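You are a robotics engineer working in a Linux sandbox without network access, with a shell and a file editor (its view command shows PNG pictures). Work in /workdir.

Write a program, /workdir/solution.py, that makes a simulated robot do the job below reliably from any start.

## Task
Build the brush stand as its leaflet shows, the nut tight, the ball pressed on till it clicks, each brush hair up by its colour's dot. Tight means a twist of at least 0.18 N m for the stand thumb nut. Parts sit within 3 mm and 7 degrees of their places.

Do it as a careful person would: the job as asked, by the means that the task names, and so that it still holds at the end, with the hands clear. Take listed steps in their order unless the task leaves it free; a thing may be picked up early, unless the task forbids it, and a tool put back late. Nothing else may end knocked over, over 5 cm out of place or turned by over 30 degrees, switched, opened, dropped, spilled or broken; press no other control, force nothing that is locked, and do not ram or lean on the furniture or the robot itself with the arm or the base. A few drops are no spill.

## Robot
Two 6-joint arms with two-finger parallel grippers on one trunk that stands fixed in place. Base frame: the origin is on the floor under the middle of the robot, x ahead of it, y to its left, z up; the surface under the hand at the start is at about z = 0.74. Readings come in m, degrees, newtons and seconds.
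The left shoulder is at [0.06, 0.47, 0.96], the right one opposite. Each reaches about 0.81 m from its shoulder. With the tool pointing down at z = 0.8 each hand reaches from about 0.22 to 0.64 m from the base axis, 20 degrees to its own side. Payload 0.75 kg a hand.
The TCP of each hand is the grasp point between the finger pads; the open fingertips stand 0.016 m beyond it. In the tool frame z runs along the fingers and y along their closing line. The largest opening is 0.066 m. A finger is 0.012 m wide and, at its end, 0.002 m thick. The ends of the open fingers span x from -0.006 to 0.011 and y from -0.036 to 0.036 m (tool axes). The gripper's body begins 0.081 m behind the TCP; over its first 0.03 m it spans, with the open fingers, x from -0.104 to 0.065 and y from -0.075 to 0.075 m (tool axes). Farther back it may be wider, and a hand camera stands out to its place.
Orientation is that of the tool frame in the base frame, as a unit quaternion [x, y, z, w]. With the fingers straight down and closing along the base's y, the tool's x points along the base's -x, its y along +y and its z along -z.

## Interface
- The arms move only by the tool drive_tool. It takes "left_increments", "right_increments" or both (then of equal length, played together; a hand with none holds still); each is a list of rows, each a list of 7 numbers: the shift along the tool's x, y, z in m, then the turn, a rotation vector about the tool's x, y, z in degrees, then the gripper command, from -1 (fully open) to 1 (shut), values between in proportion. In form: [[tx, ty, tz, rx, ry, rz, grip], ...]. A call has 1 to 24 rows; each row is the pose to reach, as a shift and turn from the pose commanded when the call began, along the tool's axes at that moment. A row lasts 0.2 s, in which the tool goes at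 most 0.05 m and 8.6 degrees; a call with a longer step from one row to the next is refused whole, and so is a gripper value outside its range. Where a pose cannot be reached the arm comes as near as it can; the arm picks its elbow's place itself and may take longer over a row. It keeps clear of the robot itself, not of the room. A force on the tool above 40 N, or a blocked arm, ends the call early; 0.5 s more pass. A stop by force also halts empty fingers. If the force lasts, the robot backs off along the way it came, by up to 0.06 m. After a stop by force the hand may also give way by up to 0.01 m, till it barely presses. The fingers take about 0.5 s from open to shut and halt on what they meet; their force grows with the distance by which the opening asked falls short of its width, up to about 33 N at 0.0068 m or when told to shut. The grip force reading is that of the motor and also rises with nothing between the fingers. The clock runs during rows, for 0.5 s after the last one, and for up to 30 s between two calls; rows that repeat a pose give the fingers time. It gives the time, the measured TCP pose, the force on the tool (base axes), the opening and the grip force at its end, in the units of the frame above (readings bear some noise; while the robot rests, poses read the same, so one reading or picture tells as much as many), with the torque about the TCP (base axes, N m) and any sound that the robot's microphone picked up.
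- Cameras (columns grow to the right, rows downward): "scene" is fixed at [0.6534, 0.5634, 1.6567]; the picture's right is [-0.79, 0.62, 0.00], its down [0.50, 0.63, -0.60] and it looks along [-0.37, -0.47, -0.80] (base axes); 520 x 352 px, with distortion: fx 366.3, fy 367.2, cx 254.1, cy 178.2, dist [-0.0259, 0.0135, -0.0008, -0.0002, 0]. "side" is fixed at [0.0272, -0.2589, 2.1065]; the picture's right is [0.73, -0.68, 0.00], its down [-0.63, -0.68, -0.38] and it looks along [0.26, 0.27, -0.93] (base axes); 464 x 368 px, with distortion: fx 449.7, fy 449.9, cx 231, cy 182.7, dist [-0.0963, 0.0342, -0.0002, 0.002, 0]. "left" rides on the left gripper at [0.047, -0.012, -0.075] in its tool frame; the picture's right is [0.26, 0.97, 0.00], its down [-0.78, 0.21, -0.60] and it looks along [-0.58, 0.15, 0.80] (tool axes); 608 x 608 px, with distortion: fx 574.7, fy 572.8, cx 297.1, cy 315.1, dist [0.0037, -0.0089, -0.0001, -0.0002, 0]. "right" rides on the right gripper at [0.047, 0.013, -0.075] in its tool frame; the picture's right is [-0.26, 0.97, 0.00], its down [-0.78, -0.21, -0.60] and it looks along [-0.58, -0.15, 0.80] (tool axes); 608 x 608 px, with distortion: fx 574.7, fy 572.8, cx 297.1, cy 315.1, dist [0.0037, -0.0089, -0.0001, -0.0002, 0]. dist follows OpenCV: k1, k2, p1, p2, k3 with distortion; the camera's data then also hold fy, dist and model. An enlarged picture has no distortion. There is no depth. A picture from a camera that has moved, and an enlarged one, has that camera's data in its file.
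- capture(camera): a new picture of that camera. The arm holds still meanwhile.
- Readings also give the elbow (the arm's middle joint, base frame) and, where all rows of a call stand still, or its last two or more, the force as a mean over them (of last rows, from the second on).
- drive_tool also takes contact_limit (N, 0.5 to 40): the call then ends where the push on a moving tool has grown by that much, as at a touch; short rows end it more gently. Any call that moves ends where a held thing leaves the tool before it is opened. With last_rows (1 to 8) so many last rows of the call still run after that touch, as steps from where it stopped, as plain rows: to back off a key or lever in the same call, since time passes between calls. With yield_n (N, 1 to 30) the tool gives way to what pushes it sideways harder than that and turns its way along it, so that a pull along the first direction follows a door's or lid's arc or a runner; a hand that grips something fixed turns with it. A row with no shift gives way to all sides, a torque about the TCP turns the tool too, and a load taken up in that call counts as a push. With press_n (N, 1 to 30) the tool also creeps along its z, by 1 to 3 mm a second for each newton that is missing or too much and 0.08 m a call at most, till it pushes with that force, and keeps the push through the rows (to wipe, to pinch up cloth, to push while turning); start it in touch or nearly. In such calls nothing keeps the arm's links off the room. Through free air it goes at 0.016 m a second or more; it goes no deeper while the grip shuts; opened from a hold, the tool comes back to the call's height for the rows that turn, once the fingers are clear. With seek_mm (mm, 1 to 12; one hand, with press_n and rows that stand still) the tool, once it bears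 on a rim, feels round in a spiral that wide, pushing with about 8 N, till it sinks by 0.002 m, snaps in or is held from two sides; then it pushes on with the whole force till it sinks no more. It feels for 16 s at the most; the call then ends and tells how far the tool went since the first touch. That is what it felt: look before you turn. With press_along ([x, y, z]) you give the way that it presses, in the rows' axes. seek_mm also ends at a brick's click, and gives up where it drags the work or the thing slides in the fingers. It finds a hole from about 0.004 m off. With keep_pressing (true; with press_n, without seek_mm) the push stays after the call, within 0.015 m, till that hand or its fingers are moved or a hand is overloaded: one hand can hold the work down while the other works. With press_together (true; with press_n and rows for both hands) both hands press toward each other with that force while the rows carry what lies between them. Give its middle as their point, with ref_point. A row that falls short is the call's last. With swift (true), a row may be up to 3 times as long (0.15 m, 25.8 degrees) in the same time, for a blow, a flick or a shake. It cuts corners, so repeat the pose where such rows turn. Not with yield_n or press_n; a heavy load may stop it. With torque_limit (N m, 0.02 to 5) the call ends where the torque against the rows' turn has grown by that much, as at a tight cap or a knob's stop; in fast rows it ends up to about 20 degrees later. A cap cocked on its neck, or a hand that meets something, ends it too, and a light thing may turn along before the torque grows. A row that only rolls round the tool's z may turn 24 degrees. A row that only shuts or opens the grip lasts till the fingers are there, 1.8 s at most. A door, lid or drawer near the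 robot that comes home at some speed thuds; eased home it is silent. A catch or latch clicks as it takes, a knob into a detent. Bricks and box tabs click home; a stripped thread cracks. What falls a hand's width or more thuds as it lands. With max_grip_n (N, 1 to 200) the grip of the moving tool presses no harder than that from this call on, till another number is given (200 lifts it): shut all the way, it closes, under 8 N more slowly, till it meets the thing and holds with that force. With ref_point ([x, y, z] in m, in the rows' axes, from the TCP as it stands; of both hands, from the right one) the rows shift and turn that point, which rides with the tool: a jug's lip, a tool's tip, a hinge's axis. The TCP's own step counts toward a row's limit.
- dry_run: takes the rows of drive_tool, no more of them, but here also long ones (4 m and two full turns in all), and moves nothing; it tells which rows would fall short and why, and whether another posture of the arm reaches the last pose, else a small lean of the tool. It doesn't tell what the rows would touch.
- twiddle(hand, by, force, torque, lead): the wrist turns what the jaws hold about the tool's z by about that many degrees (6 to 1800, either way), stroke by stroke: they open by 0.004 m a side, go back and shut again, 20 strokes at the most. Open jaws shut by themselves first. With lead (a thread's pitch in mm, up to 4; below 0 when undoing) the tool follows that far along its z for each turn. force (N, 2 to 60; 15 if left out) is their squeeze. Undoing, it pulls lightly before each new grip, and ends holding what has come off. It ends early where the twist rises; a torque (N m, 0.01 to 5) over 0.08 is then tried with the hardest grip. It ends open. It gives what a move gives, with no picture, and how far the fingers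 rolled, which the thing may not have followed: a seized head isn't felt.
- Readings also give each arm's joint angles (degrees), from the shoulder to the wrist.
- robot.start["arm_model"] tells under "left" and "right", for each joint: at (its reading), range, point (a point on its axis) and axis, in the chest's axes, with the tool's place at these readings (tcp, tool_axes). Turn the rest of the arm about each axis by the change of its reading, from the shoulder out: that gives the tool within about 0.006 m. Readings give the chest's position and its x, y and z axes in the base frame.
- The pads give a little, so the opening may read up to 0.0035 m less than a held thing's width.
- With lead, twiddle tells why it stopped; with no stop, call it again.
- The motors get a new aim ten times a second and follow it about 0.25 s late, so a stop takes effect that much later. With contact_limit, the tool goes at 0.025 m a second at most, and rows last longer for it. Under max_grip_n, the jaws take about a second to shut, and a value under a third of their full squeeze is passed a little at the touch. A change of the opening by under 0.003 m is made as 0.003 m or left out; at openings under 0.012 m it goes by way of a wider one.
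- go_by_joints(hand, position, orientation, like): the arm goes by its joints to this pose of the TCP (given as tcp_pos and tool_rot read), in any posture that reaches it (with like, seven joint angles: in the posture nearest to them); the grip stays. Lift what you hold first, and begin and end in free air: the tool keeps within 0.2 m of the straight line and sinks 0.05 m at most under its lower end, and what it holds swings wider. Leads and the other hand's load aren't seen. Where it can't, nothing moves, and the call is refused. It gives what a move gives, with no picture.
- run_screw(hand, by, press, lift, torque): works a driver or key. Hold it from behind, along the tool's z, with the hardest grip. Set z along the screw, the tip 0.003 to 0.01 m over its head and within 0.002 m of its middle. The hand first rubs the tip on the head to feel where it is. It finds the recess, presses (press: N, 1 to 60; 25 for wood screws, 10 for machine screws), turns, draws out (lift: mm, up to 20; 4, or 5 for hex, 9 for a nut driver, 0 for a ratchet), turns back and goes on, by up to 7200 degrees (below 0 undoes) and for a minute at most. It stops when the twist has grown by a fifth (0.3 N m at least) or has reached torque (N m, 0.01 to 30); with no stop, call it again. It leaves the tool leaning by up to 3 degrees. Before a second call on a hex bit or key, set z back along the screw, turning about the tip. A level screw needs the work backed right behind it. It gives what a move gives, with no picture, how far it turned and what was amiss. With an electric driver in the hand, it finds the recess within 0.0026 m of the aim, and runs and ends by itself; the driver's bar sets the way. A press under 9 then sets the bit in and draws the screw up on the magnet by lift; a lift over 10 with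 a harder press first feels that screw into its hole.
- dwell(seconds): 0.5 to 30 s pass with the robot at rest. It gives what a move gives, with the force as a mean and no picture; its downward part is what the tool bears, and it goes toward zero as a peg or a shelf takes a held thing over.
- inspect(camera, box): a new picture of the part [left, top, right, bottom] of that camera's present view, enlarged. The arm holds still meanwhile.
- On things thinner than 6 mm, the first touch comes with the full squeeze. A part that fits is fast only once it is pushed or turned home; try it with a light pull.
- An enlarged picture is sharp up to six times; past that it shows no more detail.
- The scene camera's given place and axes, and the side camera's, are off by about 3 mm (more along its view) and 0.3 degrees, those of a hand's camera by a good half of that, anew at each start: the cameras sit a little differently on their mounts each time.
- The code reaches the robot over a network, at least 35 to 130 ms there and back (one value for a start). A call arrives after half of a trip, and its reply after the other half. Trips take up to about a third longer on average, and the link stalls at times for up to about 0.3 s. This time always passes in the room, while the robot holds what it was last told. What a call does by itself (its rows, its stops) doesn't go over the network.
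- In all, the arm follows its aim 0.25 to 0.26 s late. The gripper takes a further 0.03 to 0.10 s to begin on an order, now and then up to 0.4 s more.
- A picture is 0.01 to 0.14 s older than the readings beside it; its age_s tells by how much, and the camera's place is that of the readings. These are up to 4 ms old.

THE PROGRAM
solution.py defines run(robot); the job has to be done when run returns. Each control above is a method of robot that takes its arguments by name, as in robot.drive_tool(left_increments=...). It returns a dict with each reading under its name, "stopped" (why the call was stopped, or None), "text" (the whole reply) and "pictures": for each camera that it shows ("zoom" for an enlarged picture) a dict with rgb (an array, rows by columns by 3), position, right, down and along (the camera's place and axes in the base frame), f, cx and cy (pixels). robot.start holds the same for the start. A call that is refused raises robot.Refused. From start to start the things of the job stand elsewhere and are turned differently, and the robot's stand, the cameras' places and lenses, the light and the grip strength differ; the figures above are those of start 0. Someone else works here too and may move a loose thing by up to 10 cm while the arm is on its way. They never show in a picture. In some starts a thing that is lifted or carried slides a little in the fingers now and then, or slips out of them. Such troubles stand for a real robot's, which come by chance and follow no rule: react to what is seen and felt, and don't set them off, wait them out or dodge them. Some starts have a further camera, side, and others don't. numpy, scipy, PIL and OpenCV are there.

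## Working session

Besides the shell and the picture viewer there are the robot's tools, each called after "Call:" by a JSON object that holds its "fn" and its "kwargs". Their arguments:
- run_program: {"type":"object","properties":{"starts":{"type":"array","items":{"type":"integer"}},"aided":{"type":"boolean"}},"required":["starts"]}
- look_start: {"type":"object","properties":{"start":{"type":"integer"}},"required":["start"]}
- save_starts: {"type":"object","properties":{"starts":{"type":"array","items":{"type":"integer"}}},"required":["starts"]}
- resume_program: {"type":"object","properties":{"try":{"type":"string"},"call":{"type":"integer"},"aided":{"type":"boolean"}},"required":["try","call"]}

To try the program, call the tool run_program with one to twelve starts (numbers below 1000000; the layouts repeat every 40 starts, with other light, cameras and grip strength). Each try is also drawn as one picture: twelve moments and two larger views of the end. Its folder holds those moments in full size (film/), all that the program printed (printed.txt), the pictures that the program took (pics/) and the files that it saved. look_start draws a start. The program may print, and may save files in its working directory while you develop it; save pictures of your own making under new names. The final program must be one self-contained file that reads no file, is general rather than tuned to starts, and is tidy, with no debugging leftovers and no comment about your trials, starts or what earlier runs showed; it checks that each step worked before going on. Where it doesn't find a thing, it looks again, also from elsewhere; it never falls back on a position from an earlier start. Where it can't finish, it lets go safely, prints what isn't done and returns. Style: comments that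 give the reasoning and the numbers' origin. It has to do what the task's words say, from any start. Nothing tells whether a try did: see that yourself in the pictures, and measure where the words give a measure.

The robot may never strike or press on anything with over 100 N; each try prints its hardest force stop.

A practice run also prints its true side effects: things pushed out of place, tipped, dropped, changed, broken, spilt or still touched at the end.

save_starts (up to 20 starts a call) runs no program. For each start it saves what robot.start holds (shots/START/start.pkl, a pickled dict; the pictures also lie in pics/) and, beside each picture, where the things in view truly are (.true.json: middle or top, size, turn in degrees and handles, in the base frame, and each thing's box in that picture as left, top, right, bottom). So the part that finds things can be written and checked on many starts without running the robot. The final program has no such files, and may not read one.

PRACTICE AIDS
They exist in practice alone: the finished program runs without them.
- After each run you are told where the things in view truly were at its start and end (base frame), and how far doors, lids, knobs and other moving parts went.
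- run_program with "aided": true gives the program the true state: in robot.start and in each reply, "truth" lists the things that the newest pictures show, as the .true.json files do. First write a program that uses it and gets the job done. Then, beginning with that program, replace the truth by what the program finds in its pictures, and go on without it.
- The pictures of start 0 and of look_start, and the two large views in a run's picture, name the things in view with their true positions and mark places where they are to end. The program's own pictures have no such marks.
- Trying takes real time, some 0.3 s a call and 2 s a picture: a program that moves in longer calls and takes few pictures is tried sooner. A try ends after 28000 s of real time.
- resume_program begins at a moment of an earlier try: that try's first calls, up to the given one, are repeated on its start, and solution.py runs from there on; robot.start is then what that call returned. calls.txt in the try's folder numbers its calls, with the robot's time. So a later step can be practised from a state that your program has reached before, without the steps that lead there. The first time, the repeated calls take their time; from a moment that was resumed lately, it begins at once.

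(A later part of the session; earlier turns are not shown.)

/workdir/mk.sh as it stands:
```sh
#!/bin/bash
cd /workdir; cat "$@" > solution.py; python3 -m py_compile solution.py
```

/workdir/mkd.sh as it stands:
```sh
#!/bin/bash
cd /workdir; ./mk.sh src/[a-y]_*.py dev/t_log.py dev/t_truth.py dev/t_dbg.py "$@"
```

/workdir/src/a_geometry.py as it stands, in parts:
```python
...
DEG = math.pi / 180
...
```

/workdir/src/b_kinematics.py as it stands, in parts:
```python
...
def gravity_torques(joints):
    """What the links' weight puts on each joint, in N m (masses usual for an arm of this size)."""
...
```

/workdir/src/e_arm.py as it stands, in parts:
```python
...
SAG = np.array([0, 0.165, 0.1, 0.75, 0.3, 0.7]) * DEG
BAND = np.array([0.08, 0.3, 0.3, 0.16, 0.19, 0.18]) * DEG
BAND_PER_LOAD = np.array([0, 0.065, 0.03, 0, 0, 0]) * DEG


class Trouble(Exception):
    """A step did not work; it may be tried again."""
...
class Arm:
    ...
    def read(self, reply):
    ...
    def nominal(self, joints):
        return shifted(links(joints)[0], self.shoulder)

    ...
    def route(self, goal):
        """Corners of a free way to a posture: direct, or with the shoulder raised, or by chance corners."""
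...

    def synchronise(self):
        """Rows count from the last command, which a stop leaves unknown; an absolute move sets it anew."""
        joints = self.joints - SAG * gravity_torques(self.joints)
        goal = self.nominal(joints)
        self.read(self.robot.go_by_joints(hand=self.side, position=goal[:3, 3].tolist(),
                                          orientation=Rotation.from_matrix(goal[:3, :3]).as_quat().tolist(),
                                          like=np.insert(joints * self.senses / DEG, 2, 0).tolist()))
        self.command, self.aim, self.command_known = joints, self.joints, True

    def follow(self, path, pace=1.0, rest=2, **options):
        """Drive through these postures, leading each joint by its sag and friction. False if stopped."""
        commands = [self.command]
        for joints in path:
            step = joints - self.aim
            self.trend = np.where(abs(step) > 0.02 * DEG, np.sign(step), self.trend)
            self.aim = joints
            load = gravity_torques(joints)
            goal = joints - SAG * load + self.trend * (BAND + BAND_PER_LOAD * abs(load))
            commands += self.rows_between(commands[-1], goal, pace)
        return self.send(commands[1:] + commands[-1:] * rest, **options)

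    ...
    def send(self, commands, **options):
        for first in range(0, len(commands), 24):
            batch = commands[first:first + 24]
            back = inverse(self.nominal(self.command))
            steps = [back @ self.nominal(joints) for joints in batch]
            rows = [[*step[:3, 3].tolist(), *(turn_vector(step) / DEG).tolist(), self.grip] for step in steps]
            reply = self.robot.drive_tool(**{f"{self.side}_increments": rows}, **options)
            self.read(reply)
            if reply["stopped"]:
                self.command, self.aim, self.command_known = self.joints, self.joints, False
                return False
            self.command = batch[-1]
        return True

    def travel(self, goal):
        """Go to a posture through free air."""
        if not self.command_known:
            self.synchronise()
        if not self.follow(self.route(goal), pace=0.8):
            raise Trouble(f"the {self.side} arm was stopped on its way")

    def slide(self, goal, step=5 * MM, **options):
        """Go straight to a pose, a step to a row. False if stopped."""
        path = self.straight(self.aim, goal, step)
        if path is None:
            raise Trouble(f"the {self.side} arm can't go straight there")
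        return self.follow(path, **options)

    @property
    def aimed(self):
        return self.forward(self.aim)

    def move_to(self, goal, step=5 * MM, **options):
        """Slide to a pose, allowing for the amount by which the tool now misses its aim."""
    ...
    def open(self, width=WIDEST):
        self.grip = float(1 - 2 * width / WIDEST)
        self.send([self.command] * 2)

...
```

```bash
cd /workdir && cat src/f_kit.py src/g_finding.py src/h_planning.py
```

```text
# ---------------------------------------------------------------------------
# The kit. Sizes are in mm, measured in enlarged pictures from several sides.
# ---------------------------------------------------------------------------

TABLE = 0.740
MAT = TABLE + 12 * MM
ROD_TOP = 146 * MM
POST_SHOULDER = 115 * MM
PITCH = 1 * MM
HOLE_RING = 40 * MM
RACK_HEIGHT = 35 * MM

# The dots, anticlockwise from above as on the leaflet.
COLOURS = ("white", "black", "purple", "blue", "green", "yellow", "orange", "red")
# A paint is: hue and its spread (degrees), least and most saturation, least and most value.
PAINTS = {
    "white": (0, 180, 0.0, 0.13, 0.62, 2.0),
    "black": (0, 180, 0.0, 0.50, 0.0, 0.33),
    "purple": (270, 22, 0.35, 1.0, 0.15, 2.0),
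    "blue": (222, 22, 0.40, 1.0, 0.15, 2.0),
    "green": (125, 30, 0.35, 1.0, 0.15, 2.0),
    "yellow": (52, 11, 0.58, 1.0, 0.35, 2.0),
    "orange": (26, 12, 0.66, 1.0, 0.45, 2.0),
    "red": (0, 12, 0.50, 1.0, 0.28, 2.0),
    "brown": (18, 20, 0.22, 0.85, 0.08, 0.85),
    "brass": (45, 14, 0.45, 1.0, 0.20, 2.0),
    "wood": (40, 20, 0.20, 0.68, 0.35, 2.0),
    "mat": (175, 70, 0.035, 0.32, 0.22, 0.92),
}


class Part(Thing):
    """A loose part.

    width is its diameter where it is gripped, and floor the height in it down
    to which the fingertips go. slants are the angles between the fingers and
    its axis at which it can be fitted, best first. rests are the leans of its
    axis at which it comes to rest. A reversible part fits either way up, and a
    keyed one has a square hole.
    """

    def __init__(self, name, shape, paint, width, floor, slants, rests=(0,), reversible=False, keyed=False):
        super().__init__(name, shape)
        self.paint, self.width, self.floor = PAINTS[paint], width * MM, floor * MM
        self.slants, self.rests = np.array(slants) * DEG, np.array(rests) * DEG
        self.reversible, self.keyed = reversible, keyed
        self.seat = None
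        self.fitted = False

    def either_way(self):
        """Its pose and, if it is reversible, the same with the other end taken as its top."""
        return [self.frame] + [self.frame @ pose(about_y(math.pi), self.shape.height * Z)] * self.reversible


def foot_shape():
    # The white dot is a mere outline and the rim is rounded, so neither gives a clear edge.
    dots = station_circles(65 * MM, 14.2 * MM, 6.9 * MM, 24)[1:]
    post = [line(a, b, 24) for a, b in zip(square(5 * MM, 14 * MM), square(5 * MM, POST_SHOULDER))]
    return Turned([(0, 0), (76, 0), (76, 14), (4.9, 14), (4.9, 115), (2.9, 118), (2.9, 145), (2, 146), (0, 146)],
                  dots + post, slice(5, None))


def hubbed(rim, height, marks=()):
    """A dish or disc round the hub that they all have, with its square hole."""
    profile = [(5, 0), *rim, (12.5, rim[-1][1]), (12.5, height), (5, height)]
    return Turned(profile, square_edges(5.25 * MM, height * MM) + list(marks), slice(1, -1))


def tube(outer, inner, height):
    return Turned([(inner, 0), (outer, 0), (outer, height), (inner, height)])


def ball_shape(radius=12.0, centre=10.0):
    angles = np.linspace(-math.asin(centre / radius), math.pi / 2, 20)
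    round_part = np.c_[radius * np.cos(angles), centre + radius * np.sin(angles)]
    flat = [circle(0 * Z, round_part[0, 0] * MM, 30), circle(0 * Z, 3 * MM, 30)]
    return Turned([(0, 10), (3, 10), (3, 0), *round_part], flat, sphere=(centre * MM, radius * MM))


def brush_shape(ferrule):
    """All handles taper alike; the ferrule starts where the length of the hair leaves room."""
    return Turned([(0, 0), (2.0, 0.5), (3.4, 35), (4.2, 60), (4.7, 82), (5.0, 104), (4.8, ferrule - 20),
                   (3.7, ferrule), (3.7, 175), (0, 190)], sharp=slice(0, 8))


def stack_parts():
    """What goes on the post, in the leaflet's order, each seated on the one before."""
    nut = Turned([(3.35, 0), (7.5, 0), (7.5, 5), (13, 5), (13, 13), (12, 14), (3.35, 14)])
    parts = [
        Part("drip dish", hubbed([(54, 0), (56, 8), (53.5, 8), (51, 3)], 16),
             "white", 25, 5.5, (50, 55, 45), keyed=True),
        Part("short sleeve", tube(11.5, 7.55, 14), "black", 23, 3, (48, 55, 42), (0, 90, 35), reversible=True),
        Part("socket disc", hubbed([(50, 0), (50, 11)], 23, station_circles(HOLE_RING, 11 * MM, 5.15 * MM)),
             "wood", 25, 13.5, (32, 25, 40, 50), keyed=True),
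        Part("long sleeve", tube(11.5, 7.55, 34), "black", 23, 16, (25, 15, 35, 45, 55), (0, 90, 35), reversible=True),
        Part("guide disc", hubbed([(50, 0), (50, 5.2), (49.3, 6)], 18, station_circles(HOLE_RING, 6 * MM, 5.7 * MM)),
             "brown", 25, 8.5, (25, 15, 35, 45, 55), keyed=True),
        Part("washer", tube(11, 3.5, 3), "red", 22, -1, (10, 18, 26, 35), reversible=True),
        Part("thumb nut", nut, "brass", 26, 2, (20,), (0, 180, 90, 42)),
        Part("ball", ball_shape(), "brown", 24, 3, (10, 18, 26, 35, 45, 55)),
    ]
    height = 14 * MM
    for part in parts:
        part.seat = pose(position=height * Z)
        height += part.shape.height
    return parts


def brush_parts():
    ferrules = dict(white=137, black=134.5, purple=142, blue=145.5, green=139.5, yellow=144, orange=148, red=151.5)
    brushes = [Part(f"{colour} brush", brush_shape(ferrules[colour]), colour, 10, 100, (55, 45, 65, 78, 88), (91,))
               for colour in COLOURS]
    for index, brush in enumerate(brushes):
        # The sockets' floor is 3 mm above the underside of their disc, which sits at 44 mm.
        brush.seat = pose(position=station(index, HOLE_RING, 47 * MM))
    return brushes


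# ---------------------------------------------------------------------------
# Finding things
# ---------------------------------------------------------------------------

def find_dots(view):
    """The coloured dots that show on white ground: (place on the foot, pixel, ground's colour)."""
    least = view.rgb.min(2)
    ground = cv2.morphologyEx(least, cv2.MORPH_CLOSE, np.ones((51, 51)))
    spots = ((least < 0.68 * ground) & (view.free > 0)).astype(np.uint8)
    dots = []
    for outline in cv2.findContours(spots, cv2.RETR_LIST, cv2.CHAIN_APPROX_NONE)[0]:
        if len(outline) < 16:
            continue
        centre, sides, _ = cv2.fitEllipse(outline)
        size = max(sides) / view.scale(view.at_height(centre, MAT + 14 * MM))
        if not 9 * MM < size < 18 * MM or cv2.contourArea(outline) < 0.92 * math.pi * sides[0] * sides[1] / 4:
            continue
        white = np.median(view.colours(centre + 1.4 * (outline[:, 0] - centre)), axis=0)
        hue, saturation, _ = hsv(255 * view.colours(np.array(centre)) / np.maximum(white, 1))
        if hsv(white)[1] < 0.42:
            index = 1 if saturation < 0.25 else min(range(2, 8), key=lambda k: abs(wrap(hue - PAINTS[COLOURS[k]][0], 360)))
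            dots.append((station(index, 65 * MM, 14 * MM), centre, white))
    return dots


def find_foot(shape, view):
    """A fit of the foot in one view, begun from its dots, and the colour of its white; or None."""
    dots = find_dots(view)
    if len(dots) < 4:
        return None
    places, pixels, whites = (np.array(column) for column in zip(*dots))
    seen = view.at_height(pixels, MAT + 14 * MM)
    guesses = []
    for a, b in itertools.combinations(range(len(dots)), 2):
        rotation = about_z(heading(seen[a] - seen[b]) - heading(places[a] - places[b]))
        frame = pose(rotation, (seen[a] + seen[b] - rotation @ (places[a] + places[b])) / 2)
        guesses.append((frame, np.linalg.norm(apply(frame, places) - seen, axis=1) < 14 * MM))
    frame, good = max(guesses, key=lambda guess: guess[1].sum())
    if good.sum() < 4:
        return None
    doubt = np.array([0.03] * 3 + [3 * DEG] * 3)

    def misfit(step):
        return np.r_[(view.pixels(apply(nudged(frame, step * doubt), places[good])) - pixels[good]).ravel(), step]

    fit = Fit(shape, nudged(frame, least_squares(misfit, np.zeros(6)).x * doubt), [view], doubt, pivot=0 * Z, reach=4)
    return (fit, np.median(whites[good], axis=0)) if fit.support > 0.55 else None


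class Sighting:
    """The foot as one picture shows it, for calibrating that picture's arm."""

    def __init__(self, view, fit, white):
        self.view, self.white, self.frame = view, white, fit.frame
        self.from_camera = inverse(view.frame) @ fit.frame
        lever = np.eye(6)
        lever[:3, 3:] = np.cross(np.eye(3), fit.frame[:3, 3] - view.eye).T
        # Readings are steady to 0.1 mm and about a milliradian.
        noise = lever @ np.diag([0.12 * MM] * 3 + [0.0007] * 3) ** 2 @ lever.T
        self.weight = np.linalg.inv(np.linalg.cholesky(np.linalg.inv(fit.information) + noise))

    def misfit(self, foot):
        arm = self.view.arm
        seen = arm.corrected(self.view.reported, self.view.joints) @ arm.true_mount @ self.from_camera
        return self.weight @ difference(seen, foot)


def calibrate(arms, sightings):
    """Set the arms' errors so that all sightings agree on one level foot: (its pose, each one's misfit)."""
    def foot(values):
        return pose(about_z(values[2]), (values[0], values[1], MAT))

    def misfit(values):
        for arm, errors in zip(arms, values[3:].reshape(len(arms), -1)):
            arm.set_errors(errors * ERROR_SIZES)
        return np.concatenate([values[3:]] + [sighting.misfit(foot(values)) for sighting in sightings])

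    last = sightings[-1].frame
    guess = np.concatenate([last[:2, 3], [heading(last[:, 0])]] + [arm.errors / ERROR_SIZES for arm in arms])
    values = least_squares(misfit, guess, method="lm", xtol=1e-4).x
    return foot(values), np.linalg.norm(misfit(values)[len(values) - 3:].reshape(-1, 6), axis=1)


def resting(shape, rotation, middle, support):
    """The pose of a shape so turned, with its middle over this point, standing on that height."""
    frame = pose(rotation, middle) @ pose(position=-shape.middle)
    return shifted(frame, (support - apply(frame, shape.skin)[:, 2].min()) * Z)


def rest_turns(part, step):
    """The ways in which a part may be turned when at rest."""
    for lean in part.rests:
        span = 90 if part.keyed else 1 if lean % math.pi == 0 else 180 if part.reversible and lean > 1 else 360
        for azimuth in range(0, span, step):
            yield about_z(azimuth * DEG) @ about_y(lean)


def likeness(part, frame, view, painted):
    """How well a pose explains a view, from 0 to about 1; None if the view doesn't show that place."""
    hull = cv2.convexHull(view.pixels(apply(frame, part.shape.skin)).astype(np.float32))[:, 0]
    rim = np.vstack([np.linspace(a, b, 1 + int(min(norm(b - a), 300) / 3), endpoint=False)
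                     for a, b in zip(hull, np.roll(hull, 1, axis=0))])
    if view.shows(rim).mean() < 0.7:
        return None
    middle = rim.mean(0)
    inside = np.mean([view.at(painted, middle + share * (rim - middle)) for share in (0.5, 0.68, 0.86)])
    outside = view.at(painted, middle + 1.25 * (rim - middle)).mean()
    return match(part.shape, frame, view, 2 * MM)[0] * 2 * (0.3 + 0.7 * inside) * (1 - 0.5 * outside)


def find_part(part, views):
    """Where a part may lie, going by these views: (likeness, pose), best first."""
    shape, found = part.shape, []
    masks = [view.painted(part.paint) for view in views]
    for view, painted in zip(views, masks):
        size = int(shape.radius * view.scale(view.at_height(view.centre * (1, 0.6), MAT))) + 1
        density = cv2.blur((painted * view.free).astype(np.float32), (size, size))
        # A patch counts for less where the same paint goes on all round it.
        density -= 0.7 * cv2.blur(painted.astype(np.float32), (4 * size, 4 * size))
        for _ in range(6):
            _, best, _, pixel = cv2.minMaxLoc(density)
            if best < 0.38:
                break
            cv2.circle(density, pixel, int(1.4 * size), 0, -1)
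            guesses = []
            for rotation, support in itertools.product(rest_turns(part, 15), (MAT, TABLE, MAT + 8 * MM)):
                height = apply(resting(shape, rotation, Z, support), shape.middle)[2]
                guess = resting(shape, rotation, view.at_height(pixel, height), support)
                guesses.append(match(shape, guess, view, 0.8 * shape.size, normal=Z))
            for score, frame in sorted(guesses, key=lambda guess: -guess[0])[:3]:
                if score > 0.12:
                    frame = match(shape, frame, view, 3 * MM, normal=Z)[1]
                    scores = [s for v, m in zip(views, masks) if (s := likeness(part, frame, v, m)) is not None]
                    found.append((sum(scores) / (len(scores) + 0.4), frame))
    return sorted(found, key=lambda candidate: -candidate[0])


# ---------------------------------------------------------------------------
# Choosing an arm and a grip that suit both ends of a move
# ---------------------------------------------------------------------------

# The pads pinch a part's axis 6 mm behind the fingertips.
PINCH = np.array([FINGER_MIDDLE, 0, FINGER_TIP - 6 * MM])
# From this far back along the fingers the camera sees a part above the fingertips.
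BACK_OFF = 45 * MM


def holding(part, azimuth, slant):
    """The tool's pose in the frame of a part that it holds, a fingertip's lower corner at the part's floor."""
    height = part.floor + 6 * MM * math.cos(slant) + 5.6 * MM * abs(math.sin(slant))
    return pose(tool_axes(azimuth, slant), height * Z) @ pose(position=-PINCH)


def behind(tool, distance):
    return tool @ pose(position=-distance * Z)


def strain(path):
    """How unfit postures are for fine work: near full stretch, wrist nearly straight, or much twisted."""
    path = np.array(path)
    return (max(0, 3 - path[:, 2].min() / (20 * DEG)) + max(0, 2.5 - abs(path[:, 4]).min() / (10 * DEG))
            + 0.15 * abs(path[:, 3]).max() + 0.1 * abs(path[:, 5]).max())


class Stance:
    """A posture that holds a part at rest, with the ways from there upward and back along the fingers."""

    def __init__(self, arm, part, frame, hold, joints, up, back, things):
        self.arm, self.part, self.frame, self.hold = arm, part, frame, hold
        self.joints, self.above, self.behind = joints, up[-1], back[-1]
        self.path, self.things = [joints, *back, *up], things
        self.strain = strain(self.path)
        self.opening = None

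    def crowding(self):
        """The cost of the best opening for the fingers here, which it also sets; infinite if none fits."""
        if gap(self.arm.balls(self.joints, self.part.width), self.things) < 1 * MM:
            return math.inf
        close = [thing for thing in self.things if thing.close] + [Thing("itself", self.part.shape, self.frame)]
        strangers = [thing for thing in self.things if not thing.close]
        least = math.inf
        for play, cost in ((14 * MM, 0), (7 * MM, 0.7)):
            room = 12 * MM
            for joints in self.path:
                balls = self.arm.balls(joints, self.part.width + play)
                room = min(room, gap(balls, strangers)) if gap(balls, close) > 1 * MM else 0
                if room < 2 * MM:
                    break
            else:
                if (cost := cost + 3 * (1 - room / (12 * MM))) < least:
                    least, self.opening = cost, self.part.width + play
            if least <= 0.7:
                break
        return least


def stances(arm, part, frame, slant, lift, things):
    """Each stance for a part in this pose, under the azimuth of its grip in whole degrees."""
    for azimuth in range(0, 360, 10):
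        hold = holding(part, azimuth * DEG, slant)
        tool = frame @ hold
        for joints in arm.solutions(tool) if tool[2, 2] < 0.05 else ():
            up = arm.straight(joints, shifted(tool, lift * Z), 15 * MM)
            if up and (back := arm.straight(joints, behind(tool, BACK_OFF), 15 * MM)):
                yield azimuth, Stance(arm, part, frame, hold, joints, up, back, things)


def plan_move(arms, part, goal, rise, descent):
    """The best pair of stances for taking a part from where it lies to a goal; None if there is none."""
    pairs = []
    for arm in arms:
        things = [thing for thing in arm.obstacles() if thing is not part]
        for rank, slant in enumerate(part.slants):
            ends = list(stances(arm, part, goal, slant, descent, things))
            for frame in part.either_way() if ends else ():
                for (a, start), (b, end) in itertools.product(stances(arm, part, frame, slant, rise, things), ends):
                    if not part.keyed or (a - b) % 90 == 0:
                        pairs.append((0.25 * rank + 0.5 * start.strain + end.strain, start, end))
    least, best = math.inf, None
    for cost, start, end in sorted(pairs, key=lambda pair: pair[0]):
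        if cost < least and cost + end.crowding < least and cost + end.crowding + start.crowding < least:
            least, best = cost + end.crowding + start.crowding, (start, end)
    return best


def vantage(arm, points, things, wish, distances=(0.17, 0.22, 0.28, 0.36)):
    """A posture from which the camera sees these points past the things; None if there is none.

    wish gives the cost of a direction of view.
    """
    target, options = np.mean(points, axis=0), []
    for distance, azimuth, tilt in itertools.product(distances, range(-75, 76, 15), (-15, 0, 15, 30, 42)):
        tool = arm.looking(target, distance, heading(target - arm.shoulder) + azimuth * DEG, tilt * DEG)
        if (joints := arm.reach(tool)) is not None:
            eye = (tool @ arm.mount)[:3, 3]
            options.append((wish(unit(target - eye)) + 3 * distance + 0.05 * abs(joints - arm.joints).sum(), joints, eye))
    least, best = math.inf, None
    for cost, joints, eye in sorted(options, key=lambda option: option[0]):
        if cost < least:
            sights = [np.pad(np.linspace(point, eye, 60)[3:], ((0, 0), (0, 1))) for point in points]
            cost += 3 * np.mean([gap(sight, things) < 2 * MM for sight in sights])
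            if cost < least and gap(arm.balls(joints), things) > 20 * MM:
                least, best = cost, joints
    return best
```

```bash
cd /workdir && cat src/i_job.py dev/t_log.py dev/t_truth.py dev/t_dbg.py dev/t4.py dev/t5.py dev/t6.py dev/t7.py dev/all.py dev/off.py dev/d1.py dev/p1.py
```

```text
class Job:
    def __init__(self, robot):
        self.robot = robot
        self.foot = Thing("foot", foot_shape(), close=True)
        self.stack, self.brushes = stack_parts(), brush_parts()
        self.parts = self.stack + self.brushes
        self.fixtures = [Thing("all", Block((1.0, 1.6, 0.2)), pose(position=(0.65, 0, TABLE + 0.105)))]
        self.arms = left, right = [Arm(robot, side, self.obstacles) for side in ("left", "right")]
        left.other, right.other = right, left
        self.sightings = []

    def obstacles(self):
        loads = [arm.load for arm in self.arms]
        return [thing for thing in (self.foot, *self.fixtures, *self.parts)
                if thing.frame is not None and thing not in loads]

    def stand(self):
        return [self.foot] + [part for part in self.stack if part.fitted]

    def screens(self, but):
        """The parts that may hide something, other than these."""
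        return [thing for thing in (self.foot, *self.parts) if thing.frame is not None and thing not in but]

    def sight_foot(self, arm):
        view = arm.look()
        if found := find_foot(self.foot.shape, view):
            self.sightings.append(Sighting(view, *found))
        return view

    def survey(self):
        views = []
        for arm in self.arms:
            arm.park()
        for arm, ys in zip(self.arms, ((0.5, 0.3, 0.1), (-0.4, -0.22, -0.04))):
            for k, y in enumerate(ys):
                for x in (0.28, 0.55)[::(-1) ** k]:
                    target = np.array([x, y, MAT])
                    poses = (arm.looking(target, 0.42, heading(target - arm.shoulder), tilt * DEG)
                             for tilt in range(-15, 50, 10))
                    arm.travel(next(joints for joints in map(arm.reach, poses) if joints is not None))
                    views.append(self.sight_foot(arm))
            self.foot.frame, _ = calibrate(self.arms, self.sightings)
            self.circle_foot(arm)
            arm.park()
        self.foot.frame, misfits = calibrate(self.arms, self.sightings)
        say('misfits', misfits.round(1))
        for arm in self.arms:
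            arm.mount_doubt = 1.5 * MM
        for view in views:
            view.relocate()
        return views

    def circle_foot(self, arm, count=8):
        """Look at the foot from postures as unlike each other as can be had."""
        chance, things, options = np.random.default_rng(len(self.sightings)), arm.surroundings(), []
        target = apply(self.foot.frame, 40 * MM * Z)
        for distance, azimuth, tilt, roll in chance.uniform((0.22, -50, 0, -60), (0.42, 50, 50, 60), (600, 4)):
            azimuth = heading(target - arm.shoulder) + azimuth * DEG
            joints = arm.reach(arm.looking(target, distance, azimuth, tilt * DEG, roll * DEG, row=-0.1))
            if joints is not None and gap(arm.balls(joints), things) > 20 * MM:
                options.append((distance, joints))
        options = np.array([joints for _, joints in sorted(options, key=lambda option: option[0])[:60]])
        weights, chosen = (3, 3, 2, 1, 1, 1), [arm.joints]
        for _ in range(count):
            chosen.append(options[cdist(options * weights, np.multiply(chosen, weights)).min(1).argmax()])
        for joints in sorted(chosen[1:], key=lambda joints: joints[3]):
            arm.travel(joints)
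            self.sight_foot(arm)

    def measure(self, part, views, reach):
        others = self.screens([part])
        guess = match(part.shape, part.frame, views[-1], reach, others, normal=Z)[1]
        fit = Fit(part.shape, guess, views, [3 * MM, 3 * MM, 1 * MM, 2 * DEG, 2 * DEG, 8 * DEG], others, reach=8)
        say('  measure', part.name, fit.support, fit.count, difference(fit.frame, part.frame) * 1e3)
        show(views[-1], part.shape, fit.frame, 'measure %.2f' % fit.support, others)
        return fit

    def pick(self, part, start, rise):
        arm = start.arm
        part.frame = start.frame
        arm.open(start.opening + 10 * MM)
        arm.travel(start.behind)
        views = [arm.look()]
        part.frame = self.measure(part, views, 8 * MM).frame
        arm.open(start.opening)
        arm.slide(behind(part.frame @ start.hold, 14 * MM), 7 * MM)
        views.append(arm.look())
        part.frame = self.measure(part, views, 2 * MM).frame
        say('  miss at 14', difference(arm.tool, behind(part.frame @ start.hold, 14 * MM)) * 1e3)
        arm.move_to(part.frame @ start.hold)
        say('  miss at grip', difference(arm.tool, part.frame @ start.hold) * 1e3)
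        arm.shut()
        say('  shut', arm.opening, arm.reply[arm.side + '_finger_force'], difference(arm.tool, part.frame @ start.hold) * 1e3)
        arm.load, arm.in_hand = part, inverse(arm.tool) @ part.frame
        arm.move_by(rise * Z, 7 * MM)
        self.watch(arm)

    def watch(self, arm):
        """Measure how the load sits in the hand."""
        part = arm.load
        view = arm.look()
        others = self.screens([part])
        fit = Fit(part.shape, arm.tool @ arm.in_hand, [view], [1 * MM, 0.5 * MM, 1 * MM, 1 * DEG, 3 * DEG, 2 * DEG], others,
                  axes=arm.tool[:3, :3], reach=10)
        say('  in hand', fit.support, fit.count, difference(inverse(arm.tool) @ fit.frame, arm.in_hand) * 1e3, arm.opening)
        show(view, part.shape, fit.frame, 'hand %.2f' % fit.support, others)
        part.frame = fit.frame
        arm.in_hand = inverse(arm.tool) @ fit.frame
        return view

    def stand_shift(self, view):
        stand = self.stand()
        fit = Fit(Group(stand), self.foot.frame, [view], [0.5 * MM] * 3 + [1e-4] * 3, self.screens(stand), reach=8)
        say('    stand', fit.support, fit.count, difference(fit.frame, self.foot.frame)[:3] * 1e3)
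        show(view, Group(stand), fit.frame, 'stand', self.screens(stand))
        return (fit.frame - self.foot.frame)[:3, 3] * (fit.hits > 60)

    def bring(self, part, clear_height, rise=30 * MM):
        # Fingertips that reach below a part stop it short of its seat.
        goal = shifted(self.foot.frame @ part.seat, max(0, 1.2 * MM - part.floor) * Z)
        lift = MAT + clear_height + 3 * MM - goal[2, 3]
        start, end = plan_move(self.arms, part, goal, rise, lift + 15 * MM)
        arm = start.arm
        say(part.name, arm.side, round(between(start.hold[:3, 2], -Z) / DEG), (start.joints / DEG).round(), (end.joints / DEG).round())
        arm.other.park()
        self.pick(part, start, rise)
        # Turn the goal to suit the grip at this end.
        goal = goal @ end.hold @ inverse(start.hold)
        arm.travel(end.above)
        goal = shifted(goal, self.stand_shift(self.watch(arm)))
        arm.home_in(shifted(goal, lift * Z))
        return arm, end, goal

    def lower(self, arm, goal):
        free = difference(arm.tool, arm.aimed)[2]
        wiggles = 0
        for _ in range(40):
            left = (arm.tool @ arm.in_hand)[2, 3] - goal[2, 3]
            lag = difference(arm.tool, arm.aimed)[2] - free
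            say('  lower', difference(arm.tool @ arm.in_hand, goal) * 1e3, 'lag', lag * 1e3, arm.force, wiggles)
            if left < 1.2 * MM and lag > 1.5 * MM or left < -1 * MM:
                return
            if lag > 3 * MM:
                wiggles += 1
                if wiggles > 6:
                    raise Trouble("stuck")
                arm.wiggle(min(wiggles, 3) * 0.8 * MM)
            else:
                wiggles = 0
                arm.move_by(-min(8 * MM, left + 3 * MM - lag) * Z, 4 * MM, rest=0)

    def let_go(self, arm, end):
        part = arm.load
        part.frame = arm.tool @ arm.in_hand
        arm.open(end.opening)
        arm.load = None
        arm.slide(behind(arm.aimed, BACK_OFF), 8 * MM)

    def thread(self, part):
        arm, end, goal = self.bring(part, ROD_TOP)
        self.lower(arm, goal)
        self.let_go(arm, end)
        part.frame = goal
        self.measure(part, [arm.look()], 2 * MM)
        part.fitted = part.close = True


import time, pickle
_OUT=[]
def say(*a):
    s=' '.join(np.array2string(np.asarray(x),precision=2,suppress_small=True,max_line_width=200) if isinstance(x,np.ndarray) else ('%.4g'%x if isinstance(x,float) else str(x)) for x in a)
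    _OUT.append('[%d] '%Log.n+s)
class Log:
    n=0
    def __init__(s, robot):
        s.r=robot; s.log=[]; s.start=robot.start; s.Refused=robot.Refused
        s.log.append(('start',{},s.strip(robot.start)))
    def strip(s,r):
        r=dict(r); r['pictures']={c:{k:v for k,v in p.items() if k!='rgb'} for c,p in r.get('pictures',{}).items()}; r['call']=Log.n
        return r
    def __getattr__(s,n):
        def f(**k):
            Log.n+=1
            t=time.time(); r=getattr(s.r,n)(**k); rr=s.strip(r); rr['real']=time.time()-t; s.log.append((n,k,rr))
            if r.get('stopped'): say('STOPPED',n,r['stopped'])
            return r
        return f
    def note(s,**k): s.log.append(('note',k,{}))
    def save(s):
        pickle.dump(s.log,open('log.pkl','wb')); open('out.txt','w').write('\n'.join(_OUT)+'\n')
def truth(robot,name):
    return [t for t in robot.start['truth'] if name in t['name']][0]
def run(robot):
    robot=Log(robot)
    try: main(robot)
    finally: robot.save()
def true_frame(part, t, off):
    """rough frame from a truth entry"""
    R=about_z(t['yaw']*DEG)
    if t['tilt']>60 and 'sleeve' in part.name: R=about_y(math.pi/2)
    return pose(R,np.array(t['centre'])+off)@pose(position=-part.shape.middle)
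def true_fixtures(foot):
    def blk(n,s,p,close=False): return Thing(n,Block(s),foot@pose(position=p),close)
    return [Thing('table',Block((1,1.6,.1)),pose(position=(.7,0,TABLE-.05)),True),blk('mat',(.32,.8,.024),(-.035,0,-.012),True),
      blk('rest',(.032,.007,.008),(-.14,.045,.004)),blk('rack',(.03,.21,.035),(0,-.256,.0175)),blk('rack',(.03,.21,.035),(-.088,-.256,.0175)),
      Thing('leaflet',Block((.02,.5,.4)),foot@pose(about_y(35*DEG),(.17,0,-.012))@pose(position=(.01,0,.2)))]
_N=[0]
def show(v,shape,fr,text='',others=()):
    im=v.rgb.copy()
    for c in cv2.findContours(v.free,1,1)[0]: cv2.polylines(im,[c],True,(0,160,255),1)
    if shape is not None:
        P,px,n=v.outline(shape,fr,others)
        if len(px):
            o,c=edge_offsets(v,px,n,2)
            for u,oo,cc in zip(px,o,c): cv2.circle(im,(int(u[0]*16),int(u[1]*16)),28,(0,255,0) if cc>0 and abs(oo)<1 else (255,0,255),-1,cv2.LINE_AA,4)
    text='%d %s'%(Log.n,text)
    cv2.putText(im,text,(8,30),0,1,(0,0,0),5);cv2.putText(im,text,(8,30),0,1,(255,255,0),2)
    _N[0]+=1; cv2.imwrite('dbg_%03d.jpg'%_N[0],cv2.resize(im,(608,608))[...,::-1])
def checkpoint(job,name):
    st=dict(n=Log.n,foot=job.foot.frame,fix=[(t.name,t.shape.half*2,t.frame,t.close) for t in job.fixtures],parts=[(p.frame,p.fitted,p.close) for p in job.parts],
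        arms=[dict({k:getattr(a,k) for k in('errors','mount','mount_doubt','balance','grip','in_hand','command','aim','trend','command_known')},load=a.load and job.parts.index(a.load)) for a in job.arms],
        start={k:v for k,v in job.robot.start.items() if k in('chest position','arm_model','pictures')})
    pickle.dump(st,open('ck_%s.pkl'%name.replace(' ','_'),'wb')); say('CHECKPOINT',name)
def restore(robot,path):
    st=pickle.load(open(path,'rb')); now=robot.start; robot.start=dict(now,**st['start']); job=Job(robot)
    job.foot.frame=st['foot']; job.fixtures=[Thing(n,Block(s),f,c) for n,s,f,c in st['fix']]
    for p,s in zip(job.parts,st['parts']): p.frame,p.fitted,p.close=s
    for a,s in zip(job.arms,st['arms']):
        a.__dict__.update(s); a.set_errors(a.errors); a.load=None if s['load'] is None else job.parts[s['load']]
    return job
def by_truth(job):
    robot=job.robot; views=job.survey()
    off=job.foot.frame[:3,3]-truth(robot,'foot')['centre']; off[2]=0; say('off',off)
    job.fixtures=true_fixtures(job.foot.frame)
    T={t['name']:t for l in robot.log for t in l[2].get('truth') or ()}
    for p in job.parts:
        t=[t for k,t in T.items() if p.name.replace(' brush','-handled') in k]
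        if t: p.frame=true_frame(p,t[0],off)
        else: say('no truth',p.name)
    return views
def main(robot):
    job=restore(robot,'/workdir/runs/015_start3/ck_survey.pkl')
    for p in job.stack[:6]:
        job.thread(p); checkpoint(job,p.name)
def main(robot):
    job=restore(robot,'/workdir/runs/015_start3/ck_survey.pkl'); arm=job.arms[0]
    p=apply(job.foot.frame,.18*Z); az=heading(p-arm.shoulder); aim=pose(tool_axes(az,26*DEG),p); R=about_z(az); T=R[:,1]
    arm.travel(arm.reach(shifted(aim,.02*Z)))
    def err(g): return difference(arm.tool,g)[:3]@R*1e3
    def series(name,f,shifts):
        E=[]
        for s in shifts:
            g=shifted(aim,s); f(g); E.append(err(g))
        E=np.array(E); say(name,'mean',E.mean(0),'std',E.std(0)); say(E.T)
    def a(g): arm.slide(shifted(g,.012*Z+.003*T),rest=0); arm.slide(g)
    def b(g): arm.slide(shifted(g,.012*Z+.003*T),rest=0); arm.slide(g,1.5*MM)
    def c(g): arm.slide(shifted(g,.012*Z+.003*T),rest=0); arm.slide(g,15*MM)
    def d(g): r=pose(about_z(3*DEG)); arm.slide(shifted(g,.012*Z+.003*T)@r,rest=0); arm.slide(g@r,rest=0); arm.slide(g,20*MM)
    def e(g): arm.slide(shifted(g,.03*Z+.003*T),rest=0); arm.slide(g,3*MM)
    def f(g): arm.slide(shifted(g,.012*Z+.003*T),rest=0); arm.slide(g,rest=0)
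    def h(g): arm.send([arm.command]*3)
    def i(g): arm.slide(g,2*MM)
    S=[k*.2*MM*(T+R[:,0]) for k in range(10)]
    series('roll',d,S); series('long',e,S); series('norest',f,S); series('still',h,S[-1:]*4); series('steps',i,[S[-1]-k*2*MM*Z for k in range(1,9)])
def main(robot):
    job=restore(robot,'/workdir/runs/023_start3/ck_tight.pkl')
    guide,_,nut,ball=job.stack[4:]; arm,o=job.arms; top=apply(job.foot.frame,.145*Z); c=job.foot.frame[:3,3]
    def peek(t): show(o.look_closely(top,.035),None,None,t)
    def st(t): say(t,(arm.tool[:3,3]-c)*1e3,'lag %.1f %.2f'%tuple(difference(arm.tool,arm.aimed)[[2,5]]*(1e3,1/DEG)),arm.force,arm.moment,'%.2f'%float(arm.moment@arm.tool[:3,2]),arm.opening,{k:v for k,v in arm.reply.items() if not any(w in k for w in('left','right','chest','text','time','truth','pict','call','real','stopped'))},[l for l in arm.reply['text'].split('\n') if not l.startswith(('left','right','chest','time'))])
    def go(a): arm.follow(arm.arc(arm.aim,c,a*DEG),rest=2); st('turn %d'%a)
    def meas():
        arm.look(); say([(t['name'][-8:],t['centre'][2],t['yaw']) for t in robot.log[-1][2]['truth'] if any(k in t['name'] for k in ('nut','foot','disc','washer','ball'))])
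    arm.load=None; nut.frame=job.foot.frame@nut.seat; nut.fitted=nut.close=True
    arm.open(.04); arm.slide(behind(arm.aimed,.045))
    g=job.foot.frame@guide.seat@holding(guide,heading(c-arm.shoulder),45*DEG)
    arm.travel(arm.reach(behind(g,.045))); arm.slide(behind(g,.012)); arm.move_to(g); arm.shut(); st('shut'); meas()
    for k in range(3): go(2); meas()
    peek('hub'); arm.open(.04); arm.slide(behind(arm.aimed,.045)); meas()
    ball.frame=pose(position=(.279-.0007,.076+.003,MAT)); ball.slants=np.array([20*DEG])
    for da,tilt in((30,45),(-30,45),(0,0)):
        arm.travel(arm.reach(arm.looking(ball.middle,.16,heading(ball.middle-arm.shoulder)+da*DEG,tilt*DEG))); robot.note(name='ball'); show(arm.look_closely(ball.middle,.018),ball.shape,ball.frame,'ball')
    o.park=lambda:0
    arm,end,goal=job.bring(ball,ROD_TOP); checkpoint(job,'ballhover'); peek('hover')
    for k in range(14):
        arm.move_by(-(2 if k<4 else 3)*MM*Z,rest=0); st('down')
        if k%3==1: peek('down'); meas()
def main(robot):
    job=restore(robot,'/workdir/runs/023_start3/ck_tight.pkl')
    nut=job.stack[6]; arm,o=job.arms; top=apply(job.foot.frame,.135*Z); goal=job.foot.frame@nut.seat
    def peek(t): show(o.look_closely(top,.03),None,None,t)
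    def st(t):
        here=arm.tool@arm.in_hand
        say(t,difference(here,goal)[:3]*1e3,'az %.1f'%(heading(arm.tool[:3,1])/DEG),'lag %.1f %.2f'%tuple(difference(arm.tool,arm.aimed)[[2,5]]*(1e3,1/DEG)),arm.force,arm.moment,'%.2f'%float(arm.moment@arm.tool[:3,2]),arm.opening,[l for l in arm.reply['text'].split('\n') if 'ound' in l])
    def go(a,p=0):
        c=(arm.aimed@arm.in_hand)[:3,3]; arm.follow(arm.arc(arm.aim,c,a*DEG),rest=0)
        if p: st('turn %d'%a)
    def meas():
        nut.frame=shifted(goal,(arm.tool@arm.in_hand-goal)[2,3]*Z); f=job.measure(nut,[arm.look()],2*MM); h=difference(f.frame,goal)[2]; _OUT.pop()
        say('nut',h*1e3,[(t['name'][-8:],t['centre'][2],t['yaw']) for t in robot.log[-1][2]['truth'] if any(k in t['name'] for k in ('nut',))]); return h
    for j in range(1):
        arm.shut(); st('shut'); meas()
        for k in range(10): go(-6,1); meas()
        arm.open(.036); go(60); meas()
        arm.shut(); arm.shut(); arm.shut(); st('shut'); say(arm.reply['left_finger_force'])
        for k in range(8):
            arm.send([arm.command+np.eye(6)[5]*2*DEG]); st('roll')
        meas()
import off,glob
off.load(*sorted(f[9:] for f in glob.glob('/workdir/src/[c-z]_*.py')))
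from off import *
def calibrated(d):
    V,arms,log=views_of(d); e,foot=pickle.load(open(d+'/cal.pkl','rb'))
    for k in arms: arms[k].set_errors(e[k]); arms[k].mount_doubt=2*MM
    for v in V: v.relocate()
    return V,arms,log,foot
"""offline helpers: load(*src files) into this namespace; shots(run)"""
import sys,pickle,glob,os,json,time
def load(*names):
    for n in names: exec(compile(open('/workdir/'+n).read(),n,'exec'),globals())
load('src/a_geometry.py','src/b_kinematics.py')
np.set_printoptions(precision=4,suppress=True,linewidth=190)
def shots(d):
    log=pickle.load(open(d+'/log.pkl','rb'))
    files=sorted((f for f in glob.glob(d+'/pics/*.png') if not os.path.basename(f).startswith('000_')),key=lambda f:int(os.path.basename(f).split('_')[0]))
    out=[];last=log[0][2];i=0;notes={}
    for n,k,r in log:
        if n=='note': notes=dict(notes,**k)
        elif n in('capture','inspect'):
            pic=dict(list(r['pictures'].values())[0]); pic['file']=files[i] if i<len(files) else None; i+=1
            out.append(dict(pic=pic,cam=k['camera'],read=last,truth=r.get('truth'),notes=notes,zoom=n=='inspect',call=r.get('call')))
        elif 'time_s' in r: last=r
    return out,log
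def rgb(s): return cv2.imread(s['pic']['file'])[...,::-1].copy()
def sheet(ims,cols,out='/tmp/m1.png',size=None):
    if size: ims=[cv2.resize(i,(size,size*i.shape[0]//i.shape[1]),interpolation=cv2.INTER_AREA) for i in ims]
    ims=list(ims)+[0*ims[0]]*(-len(ims)%cols)
    cv2.imwrite(out,np.vstack([np.hstack(ims[i:i+cols]) for i in range(0,len(ims),cols)])[...,::-1])
class Fake:
    def __init__(s,log): s.start=log[0][2]
    def note(s,**k): pass
def say(*a): print(*a)
def views_of(d):
    S,log=shots(d); arms={k:Arm(Fake(log),k,lambda:[]) for k in('left','right')}; V=[]
    for s in S:
        if s['cam'] not in arms or not s['pic']['file']: continue
        A=arms[s['cam']]; A.read(s['read']); v=View(dict(s['pic'],rgb=rgb(s)),A); v.shot=s; V.append(v)
    return V,arms,log
def draw(v,items,text='',others=()):
    im=v.rgb.copy()
    for c in cv2.findContours(v.free,1,1)[0]: cv2.polylines(im,[c],True,(0,160,255),1)
    for shape,fr in items:
        P,px,n=v.outline(shape,fr,others)
        if len(px)==0: continue
        o,c=edge_offsets(v,px,n,2)
        for u,oo,cc in zip(px,o,c): cv2.circle(im,(int(u[0]*16),int(u[1]*16)),20,(0,255,0) if cc>0 and abs(oo)<1 else (255,0,255),-1,cv2.LINE_AA,4)
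    cv2.putText(im,text,(8,26),0,.8,(0,0,0),4);cv2.putText(im,text,(8,26),0,.8,(255,255,0),2)
    return im
from all import *
FOOT=foot_shape()
for d in sys.argv[1:]:
    V,arms,log,foot=calibrated(d); V=[v for v in V if not v.shot['zoom']]
    T=log[0][2]['truth']; off=foot[:3,3]-T[0]['centre']; off[2]=0
    for a in arms.values():
        W=np.array([f[1] for v in V if v.arm is a and (f:=find_foot(FOOT,v))]); w=W[W.max(1).argmin()]; a.balance=(w.mean()/w).astype(np.float32)
    print(d,[a.balance for a in arms.values()])
    SV=[v for v in V if v.arm.side=='left'][:6]+[v for v in V if v.arm.side=='right'][:6]
    for p in stack_parts():
        t0=time.time(); C=find_part(p,SV); t=[t for t in T if p.name in t['name']]
        U=[]
        for s,f in C:
            m=apply(f,p.shape.middle)
            if all(norm(m-u[1])>.025 for u in U): U.append((s,m,between(f[:3,2],Z)/DEG))
        print('  %-12s %.1fs'%(p.name,time.time()-t0),t and t[0]['tilt'],' | '.join('%.2f %s %d'%(s,((m-off-(t[0]['centre'] if t else 0))*1e3).round(),a) for s,m,a in U[:3]))
from all import *
import off; off.load('dev/t_truth.py'); from off import *
def world(n):
    st=pickle.load(open(f'/workdir/shots/{n}/start.pkl','rb')); T={}
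    for f in glob.glob(f'/workdir/shots/{n}/pics/*.true.json'):
        j=json.load(open(f)); j=j if isinstance(j,list) else j.get('things',j)
        for t in j: T[t['name']]=t
    t=T['brush stand foot']; foot=Thing('foot',foot_shape(),pose(about_z((t['yaw']+90)*DEG),(*t['centre'][:2],MAT)),True)
    P=stack_parts()+brush_parts()
    for p in P:
        t=[t for k,t in T.items() if p.name.replace(' brush','-handled') in k]
        if t: p.frame=true_frame(p,t[0],0)
    fx=true_fixtures(foot.frame)
    class R: start=st
    arms=[Arm(R,s,lambda:[foot,*fx,*[p for p in P if p.frame is not None]]) for s in('left','right')]
    arms[0].other,arms[1].other=arms[::-1]
    return arms,foot,P
if __name__=='__main__':
  for n in sys.argv[1:]:
    arms,foot,P=world(n); print('==',n,foot.frame[:2,3])
    for p in P[:8]:
        goal=foot.frame@p.seat
        if p.frame is not None:
            t0=time.time(); r=plan_move(arms,p,goal,.03,MAT+ROD_TOP+.02-goal[2,3])
            print('%-13s %.1fs'%(p.name,time.time()-t0),r and (r[0].arm.side[0],round(between(r[0].hold[:3,2],-Z)/DEG),*[('%.1f %.1f'%(s.strain,s.crowding),(s.joints/DEG).round().astype(int).tolist()) for s in r]))
        p.frame=goal; p.close=True
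```

View /workdir/start0/pics/000_scene.png

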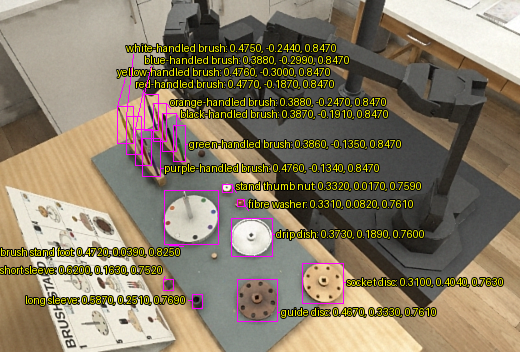

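```bash
cd /workdir && python - <<'E'
import re
s=open('src/e_arm.py').read()
a=s.index('    def synchronise(self):'); b=s.index('    def follow(')
s=s[:a]+'''    def jump(self, goal):
        """Go to a near posture by the joints. Unlike rows, this needs no knowledge of the last command."""
        joints = goal - SAG * gravity_torques(goal)
        tool = self.nominal(joints)
        self.command, self.aim = joints, goal
        return self.obeyed(self.robot.go_by_joints(
            hand=self.side, position=tool[:3, 3].tolist(), orientation=Rotation.from_matrix(tool[:3, :3]).as_quat().tolist(),
            like=np.insert(joints * self.senses / DEG, 2, 0).tolist()))

    def obeyed(self, reply):
        """Take in a move's reply. After a stop, or in a posture not asked for, the command is unknown."""
        self.read(reply)
        self.command_known = not reply["stopped"] and abs(self.joints - self.command).max() < 20 * DEG
        if not self.command_known:
            self.command = self.aim = self.joints
        return self.command_known

'''+s[b:]
s=s.replace('''            reply = self.robot.drive_tool(**{f"{self.side}_increments": rows}, **options)
            self.read(reply)
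            if reply["stopped"]:
                self.command, self.aim, self.command_known = self.joints, self.joints, False
                return False
            self.command = batch[-1]
''','''            self.command = batch[-1]
            if not self.obeyed(self.robot.drive_tool(**{f"{self.side}_increments": rows}, **options)):
                return False
''')
a=s.index('    def travel(self'); b=s.index('    def slide(')
s=s[:a]+'''    def travel(self, goal):
        """Go to a posture through free air."""
        if not self.command_known:
            self.jump(self.joints)
        corners = self.route(goal)
        pitches = [joints[4] for joints in (self.aim, *corners)]
        if min(pitches) > STRAIGHT_WRIST or max(pitches) < -STRAIGHT_WRIST:
            arrived = self.follow(corners, pace=0.8)
        else:
            # Poses don't tell which way a nearly straight wrist is to bend, so that stretch goes by the joints.
            stops = np.vstack([np.linspace(a, b, math.ceil(abs(b - a).max() / (40 * DEG)) + 1)[1:]
                               for a, b in zip([self.aim, *corners], corners)])
            arrived = all(self.follow([stop], pace=0.8, rest=0)
                          if min(abs(stop[4]), np.sign(stop[4]) * self.aim[4]) > STRAIGHT_WRIST else self.jump(stop)
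                          for stop in stops)
        if not arrived:
            raise Trouble(f"the {self.side} arm was stopped on its way")

'''+s[b:]
s=s.replace('''BAND_PER_LOAD = np.array([0, 0.065, 0.03, 0, 0, 0]) * DEG
''','''BAND_PER_LOAD = np.array([0, 0.065, 0.03, 0, 0, 0]) * DEG
STRAIGHT_WRIST = 12 * DEG
''')
open('src/e_arm.py','w').write(s)
E
./mkd.sh dev/t6.py
```

```text
(no output)
```

Call:
{"fn": "resume_program", "kwargs": {"try": "023_start3", "call": 604, "aided": true}}

```text
start 3: the program ran to its end; ended at 1042 s after 89 calls; force stops 0; side effects: stand nut is still touched; stand ball is still touched; picture: runs/026_start3/film.png
truly, at the start (base frame, m): brush stand foot middle [0.465, 0.01, 0.825], turned -90.0 degrees; drip dish middle [0.36, 0.185, 0.76], turned -90.0 degrees; short sleeve middle [0.466, 0.244, 0.759], turned -91.0 degrees; socket disc middle [0.317, 0.39, 0.763], turned 142.0 degrees; long sleeve middle [0.621, 0.242, 0.751], turned 89.0 degrees; guide disc middle [0.537, 0.332, 0.761], turned -93.0 degrees; fibre washer middle [0.325, 0.055, 0.761], turned -90.0 degrees; red-handled brush middle [0.467, -0.219, 0.847], turned -90.0 degrees; orange-handled brush middle [0.377, -0.275, 0.847], turned -90.0 degrees; yellow-handled brush middle [0.465, -0.329, 0.847], turned -90.0 degrees; green-handled brush middle [0.377, -0.163, 0.847], turned -90.0 degrees; blue-handled brush middle [0.377, -0.327, 0.847], turned -90.0 degrees; purple-handled brush middle [0.467, -0.163, 0.847], turned -90.0 degrees; black-handled brush middle [0.377, -0.219, 0.847], turned -90.0 degrees; white-handled brush middle [0.465, -0.273, 0.847], turned -90.0 degrees; stand thumb nut middle [0.325, -0.01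, 0.759], turned -90.0 degrees
truly, at the end (base frame, m): brush stand foot middle [0.466, 0.01, 0.825], turned -91.0 degrees; drip dish middle [0.466, 0.009, 0.774], turned 179.0 degrees; socket disc middle [0.466, 0.01, 0.807], turned -94.0 degrees; long sleeve middle [0.466, 0.01, 0.835], turned -51.0 degrees; guide disc middle [0.466, 0.01, 0.861], turned -94.0 degrees; fibre washer middle [0.466, 0.01, 0.871], turned -151.0 degrees; red-handled brush middle [0.467, -0.219, 0.847], turned -90.0 degrees; orange-handled brush middle [0.377, -0.275, 0.847], turned -90.0 degrees; yellow-handled brush middle [0.465, -0.329, 0.847], turned -90.0 degrees; blue-handled brush middle [0.377, -0.327, 0.847], turned -90.0 degrees; purple-handled brush middle [0.467, -0.163, 0.847], turned -90.0 degrees; black-handled brush middle [0.377, -0.219, 0.847], turned -90.0 degrees; white-handled brush middle [0.465, -0.273, 0.847], turned -90.0 degrees; stand thumb nut middle [0.466, 0.01, 0.88], turned -174.0 degrees; ball knob middle [0.468, 0.01, 0.9], turned 29.0 degrees; brush stand board middle [0.435, 0.01, 0.764], turned -90.0 degrees
```

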